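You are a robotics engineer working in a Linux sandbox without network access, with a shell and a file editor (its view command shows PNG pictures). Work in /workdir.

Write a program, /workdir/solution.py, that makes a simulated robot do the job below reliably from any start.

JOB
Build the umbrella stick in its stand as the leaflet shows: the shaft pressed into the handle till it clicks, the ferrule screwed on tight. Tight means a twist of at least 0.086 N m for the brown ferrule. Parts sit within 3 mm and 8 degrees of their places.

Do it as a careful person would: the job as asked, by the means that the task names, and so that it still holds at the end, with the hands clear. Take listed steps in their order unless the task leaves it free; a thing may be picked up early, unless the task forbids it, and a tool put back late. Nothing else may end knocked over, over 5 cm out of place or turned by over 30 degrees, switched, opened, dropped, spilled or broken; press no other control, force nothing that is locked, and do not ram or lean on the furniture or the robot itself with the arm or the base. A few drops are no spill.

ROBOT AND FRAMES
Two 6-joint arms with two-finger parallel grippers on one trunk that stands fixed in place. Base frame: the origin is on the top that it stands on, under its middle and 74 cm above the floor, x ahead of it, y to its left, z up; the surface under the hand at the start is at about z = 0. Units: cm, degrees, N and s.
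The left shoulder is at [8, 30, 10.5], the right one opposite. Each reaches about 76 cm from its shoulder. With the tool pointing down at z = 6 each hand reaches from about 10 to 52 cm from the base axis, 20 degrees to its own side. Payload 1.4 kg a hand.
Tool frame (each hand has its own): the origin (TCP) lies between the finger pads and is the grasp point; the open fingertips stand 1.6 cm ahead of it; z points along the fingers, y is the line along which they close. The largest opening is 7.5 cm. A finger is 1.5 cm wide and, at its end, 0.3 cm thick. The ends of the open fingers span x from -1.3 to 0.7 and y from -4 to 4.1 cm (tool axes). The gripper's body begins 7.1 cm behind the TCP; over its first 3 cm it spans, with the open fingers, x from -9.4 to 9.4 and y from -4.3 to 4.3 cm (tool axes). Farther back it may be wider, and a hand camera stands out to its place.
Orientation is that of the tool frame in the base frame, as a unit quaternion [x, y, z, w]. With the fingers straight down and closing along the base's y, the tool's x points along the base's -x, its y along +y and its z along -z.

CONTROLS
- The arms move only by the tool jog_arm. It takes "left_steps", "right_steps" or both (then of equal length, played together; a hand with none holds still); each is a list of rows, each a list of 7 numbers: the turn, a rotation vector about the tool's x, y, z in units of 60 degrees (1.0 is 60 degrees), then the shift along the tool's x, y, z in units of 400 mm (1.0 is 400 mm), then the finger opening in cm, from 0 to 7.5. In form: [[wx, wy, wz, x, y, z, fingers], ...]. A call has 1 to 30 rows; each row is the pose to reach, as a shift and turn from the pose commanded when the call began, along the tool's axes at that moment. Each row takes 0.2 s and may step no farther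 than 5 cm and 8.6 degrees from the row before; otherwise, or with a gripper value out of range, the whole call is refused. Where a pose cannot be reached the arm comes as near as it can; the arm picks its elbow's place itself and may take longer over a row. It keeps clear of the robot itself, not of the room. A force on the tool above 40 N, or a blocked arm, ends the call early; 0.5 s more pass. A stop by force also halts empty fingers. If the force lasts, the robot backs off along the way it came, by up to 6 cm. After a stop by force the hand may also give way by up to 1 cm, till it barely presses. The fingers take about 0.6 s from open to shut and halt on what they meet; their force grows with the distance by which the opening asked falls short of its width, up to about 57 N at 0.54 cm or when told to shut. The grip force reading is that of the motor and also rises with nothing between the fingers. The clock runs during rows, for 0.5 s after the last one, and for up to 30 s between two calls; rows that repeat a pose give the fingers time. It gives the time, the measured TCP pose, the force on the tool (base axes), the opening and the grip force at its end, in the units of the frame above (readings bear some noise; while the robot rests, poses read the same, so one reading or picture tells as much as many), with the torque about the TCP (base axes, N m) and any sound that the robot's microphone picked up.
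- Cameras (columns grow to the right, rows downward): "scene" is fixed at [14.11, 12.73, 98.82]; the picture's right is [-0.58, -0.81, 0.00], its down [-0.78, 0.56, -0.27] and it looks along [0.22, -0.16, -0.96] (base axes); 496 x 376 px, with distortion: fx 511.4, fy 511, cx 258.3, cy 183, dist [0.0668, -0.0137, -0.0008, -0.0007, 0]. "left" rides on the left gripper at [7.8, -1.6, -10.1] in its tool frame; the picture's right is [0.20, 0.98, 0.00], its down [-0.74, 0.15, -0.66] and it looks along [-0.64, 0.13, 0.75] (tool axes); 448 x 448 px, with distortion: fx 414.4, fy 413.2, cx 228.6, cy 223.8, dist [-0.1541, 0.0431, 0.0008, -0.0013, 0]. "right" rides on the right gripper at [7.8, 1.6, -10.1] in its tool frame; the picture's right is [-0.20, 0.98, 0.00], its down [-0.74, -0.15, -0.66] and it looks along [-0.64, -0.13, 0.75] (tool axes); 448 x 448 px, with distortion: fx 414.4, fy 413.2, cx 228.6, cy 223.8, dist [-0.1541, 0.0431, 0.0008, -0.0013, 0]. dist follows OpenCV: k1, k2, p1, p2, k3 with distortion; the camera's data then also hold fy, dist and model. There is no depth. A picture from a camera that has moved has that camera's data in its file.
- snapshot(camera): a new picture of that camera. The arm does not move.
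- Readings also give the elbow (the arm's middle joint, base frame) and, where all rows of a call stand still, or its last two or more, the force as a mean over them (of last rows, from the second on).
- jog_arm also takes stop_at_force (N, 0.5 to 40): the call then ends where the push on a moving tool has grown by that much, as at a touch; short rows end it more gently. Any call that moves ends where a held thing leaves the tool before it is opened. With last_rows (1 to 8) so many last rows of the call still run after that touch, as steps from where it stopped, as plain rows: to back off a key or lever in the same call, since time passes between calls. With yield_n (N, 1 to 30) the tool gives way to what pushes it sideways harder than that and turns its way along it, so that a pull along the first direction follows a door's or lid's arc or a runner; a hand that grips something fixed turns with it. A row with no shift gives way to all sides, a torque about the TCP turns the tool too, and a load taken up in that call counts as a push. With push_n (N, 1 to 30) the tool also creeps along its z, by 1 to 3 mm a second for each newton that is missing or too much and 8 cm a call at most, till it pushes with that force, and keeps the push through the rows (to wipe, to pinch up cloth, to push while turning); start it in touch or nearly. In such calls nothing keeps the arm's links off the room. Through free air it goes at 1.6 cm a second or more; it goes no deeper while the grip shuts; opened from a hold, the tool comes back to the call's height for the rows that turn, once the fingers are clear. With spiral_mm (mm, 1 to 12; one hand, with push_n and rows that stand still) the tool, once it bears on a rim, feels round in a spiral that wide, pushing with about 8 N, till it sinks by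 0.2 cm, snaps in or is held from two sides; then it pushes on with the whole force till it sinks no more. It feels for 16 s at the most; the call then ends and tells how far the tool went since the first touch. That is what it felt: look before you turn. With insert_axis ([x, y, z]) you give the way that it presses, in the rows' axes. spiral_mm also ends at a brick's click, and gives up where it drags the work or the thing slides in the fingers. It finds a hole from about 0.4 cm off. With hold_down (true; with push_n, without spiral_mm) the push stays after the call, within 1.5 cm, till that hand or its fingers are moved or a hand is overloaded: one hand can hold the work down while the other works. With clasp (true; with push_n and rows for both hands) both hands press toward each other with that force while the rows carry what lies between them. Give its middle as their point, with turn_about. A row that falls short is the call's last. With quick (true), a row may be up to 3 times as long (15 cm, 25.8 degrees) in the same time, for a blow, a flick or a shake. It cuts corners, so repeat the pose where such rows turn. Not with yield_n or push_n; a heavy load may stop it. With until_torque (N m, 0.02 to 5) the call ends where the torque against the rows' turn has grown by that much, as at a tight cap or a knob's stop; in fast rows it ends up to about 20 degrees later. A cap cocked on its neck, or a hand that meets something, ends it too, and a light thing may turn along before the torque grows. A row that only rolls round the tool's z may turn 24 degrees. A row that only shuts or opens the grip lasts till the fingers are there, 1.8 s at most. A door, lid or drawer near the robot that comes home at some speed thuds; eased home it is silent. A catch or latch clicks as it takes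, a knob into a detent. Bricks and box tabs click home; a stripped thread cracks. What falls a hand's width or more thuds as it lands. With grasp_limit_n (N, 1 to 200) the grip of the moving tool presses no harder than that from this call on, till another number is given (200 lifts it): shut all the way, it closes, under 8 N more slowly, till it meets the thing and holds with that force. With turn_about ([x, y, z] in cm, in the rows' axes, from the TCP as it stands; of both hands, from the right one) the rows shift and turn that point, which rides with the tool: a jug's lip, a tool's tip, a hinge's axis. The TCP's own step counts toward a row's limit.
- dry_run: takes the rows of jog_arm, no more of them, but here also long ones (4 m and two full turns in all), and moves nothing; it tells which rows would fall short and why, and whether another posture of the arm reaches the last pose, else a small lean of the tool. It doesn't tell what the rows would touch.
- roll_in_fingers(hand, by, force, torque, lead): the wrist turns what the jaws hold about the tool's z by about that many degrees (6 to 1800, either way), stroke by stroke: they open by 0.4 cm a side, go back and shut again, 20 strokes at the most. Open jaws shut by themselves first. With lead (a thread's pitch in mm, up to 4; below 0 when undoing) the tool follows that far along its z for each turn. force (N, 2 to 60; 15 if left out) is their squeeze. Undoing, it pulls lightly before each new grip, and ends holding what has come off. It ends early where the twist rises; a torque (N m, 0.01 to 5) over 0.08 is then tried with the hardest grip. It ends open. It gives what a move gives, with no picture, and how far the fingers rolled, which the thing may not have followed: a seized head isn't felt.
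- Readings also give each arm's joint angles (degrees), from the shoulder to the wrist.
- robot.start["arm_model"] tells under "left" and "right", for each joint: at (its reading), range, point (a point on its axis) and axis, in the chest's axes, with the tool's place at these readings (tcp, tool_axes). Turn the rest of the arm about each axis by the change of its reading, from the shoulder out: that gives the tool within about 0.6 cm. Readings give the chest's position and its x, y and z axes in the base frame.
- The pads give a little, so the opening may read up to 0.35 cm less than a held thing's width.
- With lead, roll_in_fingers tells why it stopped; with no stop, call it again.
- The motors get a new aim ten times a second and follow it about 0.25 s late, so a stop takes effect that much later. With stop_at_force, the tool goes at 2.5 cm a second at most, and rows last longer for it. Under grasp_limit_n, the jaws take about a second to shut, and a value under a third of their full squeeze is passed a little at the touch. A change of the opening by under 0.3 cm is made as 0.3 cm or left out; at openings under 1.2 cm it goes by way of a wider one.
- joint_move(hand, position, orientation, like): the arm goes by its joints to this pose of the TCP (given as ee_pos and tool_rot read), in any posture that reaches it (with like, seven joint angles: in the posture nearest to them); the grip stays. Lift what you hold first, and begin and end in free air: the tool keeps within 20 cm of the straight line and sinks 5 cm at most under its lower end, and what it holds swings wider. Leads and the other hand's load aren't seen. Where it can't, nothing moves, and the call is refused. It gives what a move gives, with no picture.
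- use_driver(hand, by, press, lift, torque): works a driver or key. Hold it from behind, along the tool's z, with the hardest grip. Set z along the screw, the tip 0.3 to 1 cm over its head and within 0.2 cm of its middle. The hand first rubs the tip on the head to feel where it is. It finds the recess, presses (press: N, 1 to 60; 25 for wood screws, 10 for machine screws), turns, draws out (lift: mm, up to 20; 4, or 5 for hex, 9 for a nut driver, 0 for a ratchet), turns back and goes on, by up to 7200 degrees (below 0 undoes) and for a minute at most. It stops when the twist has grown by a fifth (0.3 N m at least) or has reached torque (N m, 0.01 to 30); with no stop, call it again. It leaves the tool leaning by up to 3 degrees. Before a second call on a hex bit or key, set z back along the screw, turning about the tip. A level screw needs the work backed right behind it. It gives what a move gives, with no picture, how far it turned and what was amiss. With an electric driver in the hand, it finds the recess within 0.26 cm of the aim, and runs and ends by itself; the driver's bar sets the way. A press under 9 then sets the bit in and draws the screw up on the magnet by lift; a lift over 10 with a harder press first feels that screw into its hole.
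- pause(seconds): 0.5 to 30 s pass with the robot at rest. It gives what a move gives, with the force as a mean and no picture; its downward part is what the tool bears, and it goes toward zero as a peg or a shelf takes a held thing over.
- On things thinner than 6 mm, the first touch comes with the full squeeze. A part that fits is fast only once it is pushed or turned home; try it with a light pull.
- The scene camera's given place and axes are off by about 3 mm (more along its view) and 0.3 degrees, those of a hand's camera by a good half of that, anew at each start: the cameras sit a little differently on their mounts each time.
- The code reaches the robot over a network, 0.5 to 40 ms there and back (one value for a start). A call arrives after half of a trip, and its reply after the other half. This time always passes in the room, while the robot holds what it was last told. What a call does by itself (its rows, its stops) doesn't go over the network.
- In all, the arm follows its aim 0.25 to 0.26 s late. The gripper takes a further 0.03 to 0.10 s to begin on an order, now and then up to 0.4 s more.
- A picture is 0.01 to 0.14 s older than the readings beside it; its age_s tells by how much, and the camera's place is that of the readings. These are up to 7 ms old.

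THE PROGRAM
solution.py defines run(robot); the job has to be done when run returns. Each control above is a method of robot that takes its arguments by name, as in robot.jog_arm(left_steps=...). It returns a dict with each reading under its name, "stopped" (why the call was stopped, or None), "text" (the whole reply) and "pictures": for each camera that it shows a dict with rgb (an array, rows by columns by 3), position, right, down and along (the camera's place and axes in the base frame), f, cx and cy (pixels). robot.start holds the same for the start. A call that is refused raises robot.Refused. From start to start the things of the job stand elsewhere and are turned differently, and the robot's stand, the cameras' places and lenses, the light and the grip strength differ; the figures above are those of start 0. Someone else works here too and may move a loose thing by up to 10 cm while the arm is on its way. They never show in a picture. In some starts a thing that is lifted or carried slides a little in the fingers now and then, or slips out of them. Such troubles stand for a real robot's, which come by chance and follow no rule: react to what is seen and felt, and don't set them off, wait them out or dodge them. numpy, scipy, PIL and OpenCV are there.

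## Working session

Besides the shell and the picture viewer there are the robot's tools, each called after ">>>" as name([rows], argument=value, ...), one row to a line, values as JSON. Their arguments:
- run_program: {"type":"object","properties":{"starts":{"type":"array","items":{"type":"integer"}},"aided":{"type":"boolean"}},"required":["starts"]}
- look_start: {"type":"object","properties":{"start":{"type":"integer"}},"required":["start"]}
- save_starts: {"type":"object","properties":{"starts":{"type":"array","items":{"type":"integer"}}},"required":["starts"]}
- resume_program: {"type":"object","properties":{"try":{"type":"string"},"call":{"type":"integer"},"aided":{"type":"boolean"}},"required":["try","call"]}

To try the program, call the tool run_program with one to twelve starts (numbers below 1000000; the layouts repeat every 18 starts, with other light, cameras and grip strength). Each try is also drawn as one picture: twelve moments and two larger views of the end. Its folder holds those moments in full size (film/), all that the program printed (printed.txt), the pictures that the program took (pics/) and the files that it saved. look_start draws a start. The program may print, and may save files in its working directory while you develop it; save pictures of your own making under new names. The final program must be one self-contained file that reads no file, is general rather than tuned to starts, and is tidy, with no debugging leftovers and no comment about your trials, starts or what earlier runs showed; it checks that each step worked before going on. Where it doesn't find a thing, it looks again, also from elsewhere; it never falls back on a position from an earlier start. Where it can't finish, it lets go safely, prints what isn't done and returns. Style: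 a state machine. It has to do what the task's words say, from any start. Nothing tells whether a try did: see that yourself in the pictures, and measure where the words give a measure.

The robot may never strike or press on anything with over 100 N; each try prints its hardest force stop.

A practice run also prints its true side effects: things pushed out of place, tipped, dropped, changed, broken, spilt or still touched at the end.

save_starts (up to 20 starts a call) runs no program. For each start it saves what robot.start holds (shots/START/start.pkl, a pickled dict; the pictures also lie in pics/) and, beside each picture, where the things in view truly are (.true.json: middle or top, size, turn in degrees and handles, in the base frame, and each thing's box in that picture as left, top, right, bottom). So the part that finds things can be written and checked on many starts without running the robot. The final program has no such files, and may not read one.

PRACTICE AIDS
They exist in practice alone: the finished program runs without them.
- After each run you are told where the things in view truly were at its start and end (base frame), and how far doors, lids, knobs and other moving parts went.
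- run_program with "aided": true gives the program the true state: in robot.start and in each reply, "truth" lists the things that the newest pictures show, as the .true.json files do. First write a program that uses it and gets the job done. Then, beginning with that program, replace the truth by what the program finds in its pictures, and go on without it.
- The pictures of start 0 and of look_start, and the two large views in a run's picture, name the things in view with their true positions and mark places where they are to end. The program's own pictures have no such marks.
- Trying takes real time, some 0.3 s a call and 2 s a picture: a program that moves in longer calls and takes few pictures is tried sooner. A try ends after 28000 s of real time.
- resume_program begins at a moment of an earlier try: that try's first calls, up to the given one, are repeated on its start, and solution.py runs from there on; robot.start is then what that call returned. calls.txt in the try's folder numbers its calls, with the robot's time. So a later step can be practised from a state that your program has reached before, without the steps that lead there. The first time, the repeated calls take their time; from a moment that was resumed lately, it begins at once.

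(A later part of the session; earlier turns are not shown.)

```bash
cd /workdir; cat src/h_plan.py src/y_debug.py; cat dev/env.py dev/build.py dev/lg.sh dev/ed.py
```

```text
# ------------------------------------------------------------------------------ planning grasps

TIP = np.array([0.15, 0.0, 1.6])        # the middle of the fingers' end edge, in the tool frame
SOCKET_RIM, HANDLE_TOP, SHAFT_STEP, SHAFT_TIP = 3.25, 6.4, 17.3, 21.33      # heights in the stand

# In the leaflet's order: height of the fingertips on the part, its width there, the squeeze (N), the height of its seat.
Part = collections.namedtuple("Part", "grip width squeeze seat")
PARTS = {"handle": Part(3.6, 3.0, 25, 0.8), "shaft": Part(4.8, 0.77, 200, 3.83), "cup": Part(0.8, 3.8, 8, 6.42),
         "spring": Part(1.8, 1.2, 8, 6.7), "runner": Part(3.2, 2.26, 9, 9.3), "sleeve": Part(1.35, 1.36, 10, 13.7),
         "notch": Part(0.65, 2.36, 12, 17.32), "washer": Part(-0.25, 2.8, 7, 18.62), "rosette": Part(-0.25, 3.72, 7, 18.92),
         "cap": Part(-0.25, 3.2, 8, 19.22), "ferrule": Part(1.2, 1.6, 12, 20.03)}
REVERSIBLE = ("spring", "sleeve", "washer", "rosette")
Grasp = collections.namedtuple("Grasp", "arm hold opening rise")


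def hold_on(name, azimuth, lean, depth=0.0, flat=False):
    """A tool pose in a part's own frame. A disc that lies flat is taken with the fingertips' lower corners."""
    rotation = leaning(azimuth, lean)
    beyond, height = 0.7 if name == "shaft" else 0.25, PARTS[name].grip
    if flat:
        beyond, height = 0.55 * np.cos(rad(lean)) - 0.12, 0.55 * np.sin(rad(lean)) + 0.1
    return pose(spin(2, azimuth) @ (beyond, 0, height) - rotation @ (TIP - depth * UP), rotation)


def lean_of(tool):
    """The fingers' lean from straight down, below zero when the camera's side is up."""
    return deg(np.arctan2(-tool[2, 0], -tool[2, 2]))


def azimuth_of(tool):
    return heading(np.cross(tool[:3, 1], UP))


def squared_up(thing):
    """Turns a part's frame within its symmetry, so that its y axis is as level as can be and it points upward."""
    place = thing.place
    if thing.name in REVERSIBLE and place[2, 2] < -0.3:
        place = place @ pose(2 * thing.shape.middle, spin(0, 180))
    yaw = heading(place[2, :2]) if place[2, 2] < 0.995 else 0.0
    return place @ pose(rotation=spin(2, 90 * round(yaw / 90) if thing.name == "handle" else yaw))


class Planner:
    """Chooses how to take a part so that it can be brought to its place."""

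    def __init__(self, rig, bench):
        self.rig, self.bench = rig, bench

    def reaches(self, arm, tools, opening, skip=()):
        """The arm's gaps at some tool poses with the other arm parked, or None if one is out of reach."""
        motors = [arm.chain.motors(tool, 2.5) for tool in tools]
        if any(q is None for q in motors):
            return None
        partner = self.bench.parked(self.rig.other(arm))
        gaps = [self.rig.gaps(arm, q, skip, opening, False, partner) for q in motors]
        return np.min(gaps, (1, 2))

    def stance(self, arm, name, hold):
        """The part's upright pose over the stand, at height zero, in which an arm brings it to its seat best."""
        stand, seat = self.bench.things["stand"].place, PARTS[name].seat
        heights = (seat, seat + 6.0) if name in ("handle", "shaft") else (max(seat, 10.0), SHAFT_TIP + 2.2)
        radial = heading(stand[:3, 3] - arm.chain.base) - azimuth_of(hold)
        yaws = radial + np.array([0, 12, -12, 25, -25, 40, -40])
        if name == "handle":
            yaws = sorted(heading(stand[:3, 0]) + np.arange(4) * 90, key=lambda yaw: abs(wrap(yaw - radial)))[:2]
        for yaw in yaws:
            place = pose(stand[:3, 3], spin(2, yaw))
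            gaps = self.reaches(arm, [moved(place, UP * z) @ hold for z in heights], PARTS[name].width + 1, ("stick", "stand", name))
            if gaps is not None and gaps.min() > 0.6:
                return place
        return None

    def holds(self, thing, direct):
        """Ways to take a part, each with a cost: direct ones suit its way onto the stick, the others only lift it."""
        name, place = thing.name, squared_up(thing)
        lying, flat = bool(place[2, 2] < 0.5), self.bench.lies_flat(thing)
        frames = [place] + [place @ pose(2 * thing.shape.middle, spin(0, 180))] * (lying and name in REVERSIBLE)
        azimuths = range(0, 360, 90 if name == "handle" or lying else 12)
        if lying:
            leans = {60: 0, 56: 0.3, 64: 0.6} if direct else {56: 0, 90: 1, -90: 1, 75: 1.3, -75: 1.3, 105: 1.3, -105: 1.3}
        elif direct:
            leans = {57: 0, 60: 0.5, 54: 0.5} if name == "shaft" else {38: flat, 32: 0.6, 44: 0.6 + flat}
        else:
            leans = {15: 0, 0: 0.5, 30: 0.3, -15: 1}
        depths = (0.3, 0, -0.2) if lying else (0,) if flat else (0, -0.25)
        for frame, azimuth, lean, depth in itertools.product(frames, azimuths, leans, depths):
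            hold = hold_on(name, azimuth, lean, depth, flat)
            tool = frame @ hold
            if -36 < lean_of(tool) < 62 and abs(tool[2, 1]) < 0.3:
                yield leans[lean] + 4 * abs(tool[2, 1]) - 3 * depth, frame, hold

    def grasp(self, thing, direct=True):
        """The best grasp of a part, or None. Sets the part's frame to suit."""
        name, options = thing.name, []
        self.bench.mind_clutter(middle_of(thing))
        for (cost, frame, hold), arm in itertools.product(self.holds(thing, direct), self.rig.arms):
            q = arm.chain.motors(frame @ hold, 4.0)
            if q is not None:
                options.append((cost + (q[5] / 70) ** 2 + 8 / arm.chain.room(q), arm, frame, hold))
        skip = [name] + ["holder"] * (name == "shaft") + ["stick"] * self.bench.is_mounted(thing)
        best, fits = None, {}
        for cost, arm, frame, hold in sorted(options, key=lambda option: option[0]):
            if best is not None and cost > best[0]:
                break
            tool = frame @ hold
            rise = -5.5 * tool[:3, 2] + UP if name == "shaft" and frame[2, 2] > 0.5 else 4.5 * UP - 2 * tool[:3, 2]
            for spare in (1.7, 1.0):
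                opening = PARTS[name].width + spare
                gaps = self.reaches(arm, [moved(tool, rise * s) for s in (0, 0.18, 0.55, 1)] + [moved(tool, 5.0 * UP)], opening, skip)
                if gaps is None or gaps.min() < 0.1:
                    continue
                key = arm.hand, round(lean_of(hold))
                if direct and key not in fits:
                    fits[key] = self.stance(arm, name, hold) is not None
                total = cost + 5 * max(0, 1.0 - gaps[1:].min()) + 6 * max(0, 0.25 - gaps[0]) + 1.7 - spare
                if fits.get(key, True) and (best is None or total < best[0]):
                    best = total, frame, Grasp(arm, hold, opening, rise)
        if best is None:
            return None
        thing.place = best[1]
        return best[2]

    def will_be_free(self, thing):
        """Whether a hand will get at a part when the stick stands."""
        self.rig.obstacles["later"] = [prism(self.bench.things["stand"].place, radius=2.0, top=SHAFT_TIP)]
        try:
            return self.grasp(thing.at(thing.place)) is not None
        finally:
            del self.rig.obstacles["later"]

    def free_spots(self):
        """Places on the bare table with room all round, the roomiest first."""
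        grid = np.mgrid[14:49:2, -24:33:2, 0:1].reshape(3, -1).T.astype(float)
        grid = grid[self.bench.open_table(grid, 5.0)]
        others = [p for key, group in self.rig.obstacles.items() if key != "clutter" for p in group]
        others += [prism(pose(cell), radius=1.3, top=3) for cell in self.bench.clutter]
        room = np.minimum(prism_distance(grid, others).min(1), norm(grid - self.bench.things["stand"].place[:3, 3], axis=1) - 7)
        spots = []
        for k in np.argsort(0.05 * norm(grid - (30, 0, 0), axis=1) - np.minimum(room, 6)):
            if room[k] > 2.5 and all(norm(grid[k] - spot) > 3 for spot in spots):
                spots.append(grid[k])
        return spots[:12]

    def resting_place(self, arm):
        """Where to put the held part down, upright if it can be done, so that it can be taken for mounting."""
        held, spots, fallback = arm.load, self.free_spots(), None
        upright = lean_of(inverse(held.place))
        for lean, spot in itertools.product((upright, upright - 90 * np.sign(upright)), spots):
            self.bench.mind_clutter(spot)
            for swerve in (0, 45, -45, 90, -90, 135, -135, 180) if -37 < lean < 62 else ():
                rotation = leaning(heading(spot - arm.chain.base) + swerve, lean) @ held.place[:3, :3]
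                rise = -((held.shape.points - held.shape.middle) @ rotation[2]).min()
                place = pose(spot + rise * UP - rotation @ held.shape.middle, rotation)
                gaps = self.reaches(arm, [moved(place, UP * z) @ inverse(held.place) for z in (0, 6)], PARTS[held.name].width + 1.4)
                if gaps is not None and gaps.min() > 0.1:
                    fallback = place if fallback is None else fallback
                    if self.will_be_free(Thing(held.name, place)):
                        return place
        if fallback is None:
            raise Trouble("there is no room to put it down")
        return fallback


# DBG-BEGIN
np.set_printoptions(precision=2, suppress=True, linewidth=170)
LOG = open("log.txt", "w")
VIEWS, NUDGES, FITS, STATES, AIMS = [], [], [], [], {}
STD = ("t:", "left_", "right_", "chest", "left joints", "right joints")
def _log(self, *a):
    print(f"[{getattr(self, 'calls', 0)} {getattr(self, 'clock', 0):.0f}s]", *a, file=LOG, flush=True)
def _note(self, reply):
    self.calls = getattr(self, "calls", 0) + 1
    self.clock = reply.get("t", 0)
    self.truth = reply.get("truth", getattr(self, "truth", None))
    STATES.append((self.calls, {a.hand: (a.q.copy(), np.array(reply[a.hand + "_force"]), np.array(reply[a.hand + "_torque"]), a.opening, reply[a.hand + "_grip_force"]) for a in self.arms}))
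    extra = [l for l in reply["text"].splitlines() if not l.startswith(STD)]
    if extra and extra != ["taken"] or reply["stopped"]:
        self.log("REPLY", reply["stopped"], extra)
def _keep(self, view, picture):
    self.calls = getattr(self, "calls", 0) + 1
    view.index = len(VIEWS)
    VIEWS.append(dict(pic={k: v for k, v in picture.items() if k != "rgb"}, jpg=cv2.imencode(".png", view.rgb)[1], tint=view.tint, truth=getattr(self, "truth", None), hand=view.arm.hand if view.arm else None,
        pose=view.pose.copy(), tag=getattr(self, "tag", ""), call=self.calls,
        arms={a.hand: dict(q=a.q.copy(), slack=a.slack.copy(), opening=a.opening, offset=a.chain.offset.copy(), mount=a.mount, tool=a.tool,
                           load=a.load.name if a.load else None, in_hand=a.load.place.copy() if a.load else None) for a in self.arms}))
def _dump(robot, extra=None):
    pickle.dump((robot.start, VIEWS, dict(extra or {}, nudges=NUDGES, fits=FITS, states=STATES, aims=AIMS)), open("views.pkl", "wb"))
def _record(label, views, things):
    FITS.append((label, [(v.index, v.pose.copy(), {h: t.copy() for h, t in v.tools.items()}) for v in views],
                 [(t.name, t.place.copy(), t.holder.hand if t.holder else None) for t in things], [None if t.shape is SHAPES[t.name] else t.shape.lofts for t in things]))
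    return len(FITS) - 1
Rig.log, Rig.note, Rig.keep = _log, _note, _keep
import sys, types, base64, zlib
def _module():
    m = types.ModuleType(__name__); m.__dict__.update(globals()); sys.modules[__name__] = m
def _checkpoint(job, state):
    _module()
    rig, bench = job.rig, job.bench
    saved = rig.robot, bench.views, bench.scenes
    rig.robot, bench.views, bench.scenes = None, [], []
    Shape.__reduce__ = lambda s: (Shape, tuple(s.lofts))
    open(f"ck_{rig.calls:04d}_{state.name}_{job.name}.pkl", "wb").write(pickle.dumps((job, state.name)))
    rig.robot, bench.views, bench.scenes = saved
def _resume(robot, blob):
    _module()
    job, state = pickle.loads(zlib.decompress(base64.b64decode(blob)))
    job.rig.robot = robot
    if AT:
        job.rig.calls = AT[0] - 1
        job.rig.take(robot.start if "left_ee_pos" in robot.start else robot.pause(seconds=0.5))
        for a in job.rig.arms: a.aim = np.array(AT[1].get(a.hand, a.aim))
        for n, p, h in AT[2]:
            if h: job.arm.load.place = np.array(p)
            else: job.target = job.built().at(np.array(p))
    return job, State[state]
def _truth(rig, name):
    full = dict(handle='square blue handle',cup='yellow tip cup',spring='buffer spring',runner='slim runner',sleeve='white stop sleeve',notch='top notch',washer='green felt washer',rosette='red rosette',cap='silver top cap',shaft='short shaft',ferrule='brown ferrule').get(name)
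    return "".join("<%.1f %.1f %.1f t%d y%d>" % (*t["centre"], t["tilt"], t["yaw"]) for t in getattr(rig, "truth", None) or [] if t["name"] == full)
RESUME = AT = None
STOP_AFTER = None
# DBG-END
import pickle,json,sys,os,glob,time
import numpy as np,cv2
sys.path.insert(0,'/workdir/dev')
from lm import mont
def source(names=None):
    fs=sorted(glob.glob('/workdir/src/*.py'))
    return [f for f in fs if 'y_debug' not in f and 'z_' not in f]
G=globals()
for f in source(): exec(compile(open(f).read(),f,'exec'),G)
Rig.log=lambda self,*a:print(*a)
Rig.note=lambda *a:None
Rig.keep=lambda *a:None
np.set_printoptions(precision=2,suppress=True,linewidth=170)
class FakeArm:
    def __init__(s,h): s.hand=h
ARMS={h:FakeArm(h) for h in('left','right')}
NAMES=dict(handle='square blue handle',cup='yellow tip cup',spring='buffer spring',runner='slim runner',sleeve='white stop sleeve',notch='top notch',washer='green felt washer',rosette='red rosette',cap='silver top cap',shaft='short shaft',ferrule='brown ferrule')
def true_thing(T,n):
    t=T[NAMES[n]];return Thing(n,pose([*t['centre'][:2],t['foot_top_z'][0]],spin(2,t['yaw'])))
def overlay(v,things,size=420,centre=None,half=None,screens=(),gam=.7,dots=True):
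    C=[contour(v,t,[o for o in (*things,*screens) if o is not t],3.5) for t in things]
    px=v.project(carry(things[0].seen_at(v),things[0].shape.points))
    c=(px.min(0)+px.max(0))/2 if centre is None else v.project(centre);h=half or max(np.ptp(px,axis=0).max()*.62,14);k=size/(2*h)*(-1 if v.hand else 1)
    M=np.array([[k,0,size/2-k*c[0]],[0,k,size/2-k*c[1]]]);im=cv2.warpAffine(np.ascontiguousarray(v.rgb[...,::-1]),M,(size,size),flags=cv2.INTER_CUBIC);im=(255*(im/255.)**gam).astype(np.uint8)
    if dots:
      for P,p,n,rim in C:
        for a,r in zip(p*k+M[:,2],rim): cv2.circle(im,tuple((a*16).astype(int)),16,(0,255,0) if r else (255,0,255),-1,cv2.LINE_AA,4)
    return im
def load_run(d):
    d=glob.glob(f'/workdir/runs/{d}*')[0] if not d.startswith('/') else d
    start,V,extra=pickle.load(open(d+'/views.pkl','rb'));out=[]
    for i,r in enumerate(V):
        v=View(dict(r['pic'],rgb=cv2.imdecode(r['jpg'],1)));v.given=v.pose.copy();v.pose=r['pose'].copy();v.tag=r['tag'];v.hand=r['hand'];v.arms=r['arms'];v.index=i;v.call=r['call'];v.rec=r
        v.tools={h:a['tool'].copy() for h,a in r['arms'].items()};v.openings={h:a['opening'] for h,a in r['arms'].items()};v.arm=ARMS.get(v.hand)
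        if v.hand: v.opening=r['arms'][v.hand]['opening'];v.motors=r['arms'][v.hand]['q'];v.slack=r['arms'][v.hand]['slack']
        out.append(v)
    return start,out,extra
def show(v): return np.ascontiguousarray(v.rgb[::-1,::-1,::-1] if v.hand else v.rgb[...,::-1])
def section(v,c,half=2.2,z0=-.5,z1=6,ppc=70,grid=True):
    """picture resampled on the vertical plane through c facing the camera"""
    c=np.array(c,float);d=unit(np.r_[(c-v.eye)[:2],0]);r=np.cross(d,UP)
    U,Z=np.meshgrid(np.arange(-half,half,1/ppc),np.arange(z1,z0,-1/ppc))
    P=np.r_[c[:2],0]+U[...,None]*r+Z[...,None]*UP;px=v.project(P).astype(np.float32)
    im=cv2.remap(v.rgb[...,::-1].copy(),px[...,0],px[...,1],cv2.INTER_LANCZOS4)
    im=(255*(im/255.)**.65).astype(np.uint8)
    if grid:
        for z in np.arange(np.ceil(z0*2)/2,z1,.5):
            y=int((z1-z)*ppc)
            for u in np.arange(np.ceil(-half*2)/2,half,.5): cv2.circle(im,(int((u+half)*ppc),y),1,(255,255,0),-1)
            if z%1==0: cv2.putText(im,'%d'%z,(0,y+4),0,.4,(255,255,0),1)
    return im
def recal(start,V,**kw):
    arms=[Arm(h,start) for h in('left','right')];A={a.hand:a for a in arms};C=[v for v in V if v.tag=='cal']
    for v in V:
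        if v.hand:
            v.arm=A[v.hand]
            if v.arm.mount is None: v.arm.mount=v.arms[v.hand]['mount']
    return arms,C
def repose(arms,V):
    for v in V:
        v.tools={a.hand:a.chain.frames(a.chain.links(v.arms[a.hand]['q'])+v.arms[a.hand]['slack'])[0] for a in arms}
        if v.hand: v.pose=v.tools[v.hand]@v.arm.mount
def procr(A,B):
    a,b=A.mean(0),B.mean(0);R=Rotation.align_vectors(B-b,A-a)[0].as_matrix();return pose(b-R@a,R)
def load_shot(n):
    s=pickle.load(open(f'/workdir/shots/{n}/start.pkl','rb'));T={t['name']:t for t in json.load(open(f'/workdir/shots/{n}/pics/000_scene.true.json'))['things']}
    v=View(s['pictures']['scene']);v.hand=None;arms=[Arm(h,s) for h in('left','right')];v.tools={a.hand:a.tool for a in arms};v.openings={a.hand:7.5 for a in arms}
    return s,v,T
SHOTS=sorted(int(d) for d in os.listdir('/workdir/shots'))
def prepared(d):
    s,V,T=load_run(d);T=T.get('T',T);arms,C=recal(s,V);fn=f'/tmp/{d}.pairs'
    if not os.path.exists(fn): pickle.dump(match_views(C),open(fn,'wb'))
    spots=adjust_arms(arms,C,pickle.load(open(fn,'rb')))
    for h in (None,'left','right'):
        t=table_tint([v for v in V if v.hand==h][:9])
        for v in V:
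            if v.hand==h: v.tint=t*[1,1,h is None]
    ok=lambda p:(p[:,0]<50)&(abs(p[:,1])<32)
    fx=[hunt(V[0],'stand',ok,True,0,3)[0][1]]+[t for _,t in hunt(V[0],'board',ok,True,0,3)[:2]]
    for t in fx: fit(V[:1],{t:[1,1,1e-3,1e-3,1e-3,5]})
    ch=level_arms(arms,C,fx);repose(arms,V)
    return s,V,T,arms,fx,ch,carry(ch,spots)
def trued(d):
    """run with views aligned to truth by the parts"""
    s,V,T=load_run(d);T=T.get('T',T);arms,C=recal(s,V);fn=f'/tmp/{d}.pairs'
    if not os.path.exists(fn): pickle.dump(match_views(C),open(fn,'wb'))
    adjust_arms(arms,C,pickle.load(open(fn,'rb')));repose(arms,V)
    for h in (None,'left','right'):
        t=table_tint([v for v in V if v.hand==h][:9])
        for v in V:
            if v.hand==h: v.tint=t*[1,1,h is None]
    P=[];Q=[]
    for n in('handle','cup','washer','rosette','cap','sleeve','ferrule'):
        t=true_thing(T,n);p0=t.place[:3,3].copy();U=[v for v in V if v.hand and norm(v.eye-p0)<38]
        sc,U=locate(U,t,(1.3,1.3,1.3))
        if len(U)>2 and sc>.4: fit(U,{t:[1,1,1,.01,.01,5]});P.append(t.place[:3,3]);Q.append(p0)
    M=procr(np.array(P),np.array(Q))
    for a in arms: a.chain.base,a.chain.footing=carry(M,a.chain.base),M[:3,:3]
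    repose(arms,V);return s,V,T,arms,M
def top(v,c,z,half,ppc,yaw=0,stepg=1):
    X,Y=np.meshgrid(np.arange(half,-half,-1/ppc),np.arange(half,-half,-1/ppc),indexing='ij');P=np.stack([X,Y,0*X+z],-1)@spin(2,yaw).T+[c[0],c[1],0];px=v.project(P).astype(np.float32)
    im=cv2.remap(v.rgb[...,::-1].copy(),px[...,0],px[...,1],cv2.INTER_CUBIC)
    for x in np.arange(-int(half),half,stepg):
        for y in np.arange(-int(half),half,stepg): cv2.circle(im,(int((half-y)*ppc),int((half-x)*ppc)),2 if x==y==0 else 1,(0,0,255),-1)
    return im
def load_survey(d):
    s,V,X=load_run(d)
    for i,(p,t,tint) in X.get('poses',{}).items(): V[i].pose,V[i].tools,V[i].tint=p,t,tint
    class R: start=s
    rig=Rig(R);b=Bench(rig);rig.wall=X.get('wall')
    for k,(n,p) in X.get('things',{}).items(): b.note(k,Thing(n,p))
    b.views=[v for v in V if v.hand];b.scenes=[v for v in V if not v.hand]
    for v in b.scenes:
        for a in rig.arms: a.q=v.arms[a.hand]['q']
        v.balls=[b.covering(a) for a in rig.arms]
    return b,V,X

def resurvey(d):
    """offline: calibration and finding on the stored pictures"""
    s,V,X=load_run(d)
    class R: start=s
    rig=Rig(R);b=Bench(rig);A={a.hand:a for a in rig.arms};b.scenes=[v for v in V if not v.hand and v.tag=='']
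    for v in b.scenes:
        v.pose=v.given
        for a in rig.arms: a.q=v.arms[a.hand]['q']
        v.balls=[b.covering(a) for a in rig.arms]
    H=[v for v in V if v.hand and v.tag in('cal','look')]
    for v in H: v.arm=A[v.hand]
    b.find_fixtures();b.views=[v for v in H if v.tag=='cal'];b.park=lambda *a:None;b.vantage=lambda *a,**k:(0,None);b.look=lambda *a,**k:False
    G['calibration_tour']=lambda *a:[];b.calibrate();later=[v for v in H if v.tag!='cal'];repose(rig.arms,later)
    for v in later: v.tint=rig.tints[v.hand]
    b.views+=later;return b,V,X
def report(b,T):
    N=[n for n in NAMES if n in b.things and NAMES[n] in T];P=np.array([T[NAMES[n]]['centre'] for n in N]);Q=np.array([middle_of(b.things[n]) for n in N]);g=norm(P-Q,axis=1)<3.5
    M=procr(Q[g],P[g]);print('RESULT frame',turn_of(M[:3,:3]),*['%s %s %d/%d'%(n[:4],(10*(carry(M,q)-p)).round().astype(int),angle_between(b.things[n].place[:3,2],UP),T[NAMES[n]]['tilt']) for n,p,q in zip(N,P,Q)],'MISSING',[n for n in NAMES if n not in b.things])
class _U(pickle.Unpickler):
    def find_class(s,m,n): return G[n] if n in G and m.split('.')[0] not in('numpy','collections','builtins','copyreg') else super().find_class(m,n)
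def load_job(d,pat='PICK_handle'):
    """job at a checkpoint, with the survey's pictures posed as the run had them"""
    s,V,X=load_run(d);f=sorted(glob.glob(glob.glob(f'/workdir/runs/{d}*')[0]+f'/ck_*{pat}*'))[0];job=_U(open(f,'rb')).load()[0];rig,b=job.rig,job.bench;A={a.hand:a for a in rig.arms}
    W=[v for v in V if v.call<=rig.calls]
    for v in W:
        v.arm=A.get(v.hand);v.tint=rig.tints[v.hand or 'scene']
    repose(rig.arms,W);b.views=[v for v in W if v.hand];b.scenes=[v for v in W if not v.hand];q=[a.q for a in rig.arms]
    for v in b.scenes:
        v.pose=rig.scene_error@v.given
        for a in rig.arms: a.q=v.arms[a.hand]['q']
        v.balls=[b.covering(a) for a in rig.arms]
    for a,x in zip(rig.arms,q): a.q=x
    for t in b.things.values(): t.shape=SHAPES[t.name]
    return job,s,V,X
"""build.py [final] [resume RUN PATTERN] [stop STATE NAME] [extra FILE]"""
import sys,glob,re,base64,zlib
a=sys.argv[1:];fs=sorted(glob.glob('/workdir/src/[a-x]_*.py'));s=''.join(open(f).read() for f in fs)
if 'final' in a:
    s=re.sub(r'[ ]*# DBG-BEGIN.*?# DBG-END\n','',s,flags=re.S);s=''.join(l for l in s.splitlines(True) if '#DBG' not in l)
else:
    s+=open('/workdir/src/y_debug.py').read()
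    if 'resume' in a:
        i=a.index('resume');d=glob.glob(f'/workdir/runs/{a[i+1]}*')[0];f=sorted(glob.glob(f'{d}/ck_*{a[i+2]}*.pkl'))[0]
        s+='RESUME = %r\n'%base64.b64encode(zlib.compress(open(f,'rb').read())).decode();print(d.split('/')[-1],f.split('/')[-1])
    if 'at' in a:
        import pickle;call=int(a[a.index('at')+1]);X=pickle.load(open(d+'/views.pkl','rb'))[2];A={}
        for k in sorted(X['aims']):
            if k<=call: A[X['aims'][k][0]]=X['aims'][k][1].tolist()
        F=[f for f in X['fits'] if pickle.load(open(d+'/views.pkl','rb'))[1][f[1][-1][0]]['call']<=call][-1]
        s+='AT = %r\n'%((call,A,[(n,p.tolist(),h) for n,p,h in F[2]]),)
    if 'stop' in a: i=a.index('stop');s+='STOP_AFTER = (%r, %r)\n'%(a[i+1],a[i+2])
    if 'extra' in a: s+=open(a[a.index('extra')+1]).read()
compile(s,'solution.py','exec');open('/workdir/solution.py','w').write(s)
#!/bin/bash
# lg.sh RUN [from-pattern] [n] : compact log
d=$(ls -d /workdir/runs/$1* | head -1)
cut -c1-250 $d/log.txt | grep -v -e hints -e verify | sed -n "/${2:-WAKE}/,\$p" | head -${3:-80} | sed -e 's/  */ /g' -e 's/\[ /[/g' -e 's/ \]/]/g'
def sub(f,a,b,n=1):
    f='/workdir/src/'+f if '/' not in f else f;s=open(f).read();assert a in s,(f,a);open(f,'w').write(s.replace(a,b,n))
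def cut(f,a,b,new=''):
    f='/workdir/src/'+f;s=open(f).read();i=s.index(a);j=s.index(b,i+1) if b else len(s);open(f,'w').write(s[:i]+new+s[j:]);return s[i:j]
```

```bash
cd /workdir; cat /tmp/t5.py; cat dev/episodes.py; cat dev/fits.py; grep -rn score_chart src dev | head; cat dev/mock.py | head -80; ls runs | tail -20
```

```text
exec(open('/workdir/dev/episodes.py').read())
rng=np.random.default_rng(0);part=int(sys.argv[1]);names=sys.argv[2:]
def target_of(t,h,v):
    if t.shape is SHAPES[t.name] and t.name!='stand':
        z=PARTS[t.name].seat;t=Thing(t.name,t.place@pose(-UP*z),shape=Shape(t.shape.lofts[0]+UP*z))
    else: t.shape=Shape(*t.shape.lofts)
    t.shape.middle=UP*carry(inverse(t.place),h.seen_at(v)[:3,3])[2];return t
for run in RUNS[part::2]:
    V,X,E=episodes(run,names)
    for e in E:
        rows=[]
        for i in e['meas'][:2]:
            res=[]
            for k in range(4):
                vs,(h,t)=raw_views(V,X,i);t=target_of(t,h,vs[0]);h.place=e['prior'].copy()
                if k:
                    h.place=moved(h.place,rng.uniform(-.55,.55,3)*[1,0,1],spin(1,rng.uniform(-14,14)*(k==3)),np.zeros(3));t.place=moved(t.place,rng.uniform(-.5,.5,3)*[1,1,.3])
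                t0=time.time();sup=track(vs,h,t,.8);dt=time.time()-t0
                res.append((carry(inverse(t.place),h.seen_at(vs[0])[:3,3]),turn_of(h.place[:3,:3]@e['prior'][:3,:3].T)[1],h.place[:3,3]-e['prior'][:3,3],sup.pop('options'),[x[0] for x in sup.values()],dt))
            r=res[0];rows.append('d %5.2f %5.2f t%5.1f o%.2f/%d s%s err '%(r[2][0],r[2][2],r[1],r[3][0],len(r[3]),''.join('%d'%(x*10) for x in r[4]))+' '.join('%2d/%d'%(100*norm((q[0]-r[0])[:2]),abs(q[1]-r[1])) for q in res[1:]))
        print(run[-7:],e['name'][:5].ljust(5),' | '.join(rows),flush=True)
exec(open('/workdir/dev/fits.py').read().split("if __name__")[0])
RUNS=['014_start2','014_start3','014_start6','014_start9','016_start13','016_start14','016_start5']
def episodes(run,names=None):
    s,V,X=load_run(run);cur=None;out=[]
    for i,f in enumerate(X['fits']):
        if f[0]=='lifted': cur=dict(run=run,name=f[2][0][0],lift=i,prior=f[2][0][1].copy(),hand=f[2][0][2],meas=[]);out.append(cur)
        elif f[0]=='measure' and cur and f[2][0][0]==cur['name']: cur['meas'].append(i)
    return V,X,[e for e in out if e['meas'] and (not names or e['name'] in names)]
def raw_views(V,X,i):
    """views as the robot had them before the fit"""
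    label,vs,ts=fit_views(V,X,i)
    for v in vs: v.pose=v.rec['pose'].copy();v.tools={h:a['tool'].copy() for h,a in v.rec['arms'].items()}
    return vs,ts
"""fits.py RUN i j k ... [-n] : overlays of recorded fits"""
exec(open('/workdir/dev/env.py').read())
def fit_views(V,X,i):
    label,vs,ts,*sh=X['fits'][i];out=[];sh=sh[0] if sh else [None]*9
    for k,p,tools in vs:
        v=V[k];v.pose=p.copy();v.tools={h:t.copy() for h,t in tools.items()};v.tint=v.rec['tint'];out.append(v)
    return label,out,[Thing(n,p.copy(),ARMS.get(h),l and Shape(*l)) for (n,p,h),l in zip(ts,sh)]
if __name__=='__main__':
    a=sys.argv[1:];dots='-n' not in a;full='-f' in a
    half=float(a[a.index('-h')+1]) if '-h' in a else None
    if half: i=a.index('-h');a=a[:i]+a[i+2:]
    a=[x for x in a if x[0]!='-'];s,V,X=load_run(a[0]);ims=[];L=[]
    for i in map(int,a[1:]):
        label,vs,ts=fit_views(V,X,i)
        for v in vs:
            c=v.eye+20*v.pose[:3,2] if full else (ts[0].seen_at(v)[:3,3] if half else None)
            ims.append(overlay(v,ts,420,c,224 if full else half,dots=dots));L.append(f'{i} {label} {v.hand} v{v.index}')
    mont(ims,4,labels=L)
import pickle,json,sys,numpy as np,os
from scipy.spatial.transform import Rotation as Rot
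class Mock:
    class Refused(Exception): pass
    def __init__(s,G,n):
        s.G=G;s.start=pickle.load(open(f'/workdir/shots/{n}/start.pkl','rb'));s.start['truth']=json.load(open(f'/workdir/shots/{n}/pics/000_scene.true.json'))['things']
        s.ch={h:G['Chain'](h,s.start) for h in('left','right')};s.q={h:np.delete(s.start[h+'_joint angles'],2) for h in s.ch};s.T={h:s.ch[h].frames(s.q[h])[0] for h in s.ch};s.g={h:7.5 for h in s.ch};s.t=0
    def rep(s):
        o=dict(stopped=None,text='',t=s.t,pictures={})
        for h,c in s.ch.items():
            T=c.frames(s.q[h])[0];o.update({h+'_joint angles':np.insert(s.q[h],2,0).round(1),h+'_ee_pos':T[:3,3].round(2),h+'_tool_rot':Rot.from_matrix(T[:3,:3]).as_quat().round(3),h+'_grip_width':s.g[h],h+'_force':[0,0,0],h+'_torque':[0,0,0],h+'_grip_force':0})
        return o
    def jog_arm(s,left_steps=None,right_steps=None,**kw):
        G=s.G
        for h,rows in(('left',left_steps),('right',right_steps)):
            if not rows: continue
            T0=s.T[h];assert len(rows)<=30
            for r in rows:
                T=T0@G['pose'](np.array(r[3:6])*40,G['turn'](np.array(r[:3])*60));D=G['inverse'](s.T[h])@T
                if np.linalg.norm(D[:3,3])>5 or np.linalg.norm(G['turn_of'](D[:3,:3]))>8.6: raise s.Refused(f'step {D[:3,3]} {G["turn_of"](D[:3,:3])}')
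                s.T[h]=T;a=s.ch[h].solve(T);s.q[h]=np.clip(s.q[h],a-G['FRICTION'],a+G['FRICTION']);s.g[h]=r[6];s.t+=.2
        s.t+=.5;return s.rep()
    def joint_move(s,hand,position,orientation):
        s.T[hand]=s.G['pose'](position,Rot.from_quat(orientation).as_matrix());return s.rep()
    def dry_run(s,**k): return dict(text='')
    def snapshot(s,camera):
        p=dict(s.start['pictures'][camera])
        if camera!='scene':
            G=s.G;M=G['inverse'](s.ch[camera].frames(np.delete(s.start[camera+'_joint angles'],2))[0])@G['View'](p).pose;T=s.ch[camera].frames(s.q[camera])[0]@M
            p.update(position=T[:3,3],right=T[:3,0],down=T[:3,1],along=T[:3,2])
        return dict(pictures={camera:p})
if __name__=='__main__':
    os.makedirs('/tmp/mock',exist_ok=True);os.chdir('/tmp/mock')
    G={};exec(compile(open('/workdir/solution.py').read(),'/workdir/solution.py','exec'),G)
    G['match_views']=lambda v:[];G['adjust_arms']=lambda *a:[]
    m=Mock(G,int(sys.argv[1]));G['run'](m);print(m.t,len(G['VIEWS']))
011_start11
011_start12
011_start13
011_start14
011_start3
011_start4
011_start7
011_start8
012_start2
012_start6
013_start6
014_start2
014_start3
014_start6
014_start9
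015_start6
016_start13
016_start14
016_start5
016_start7
```

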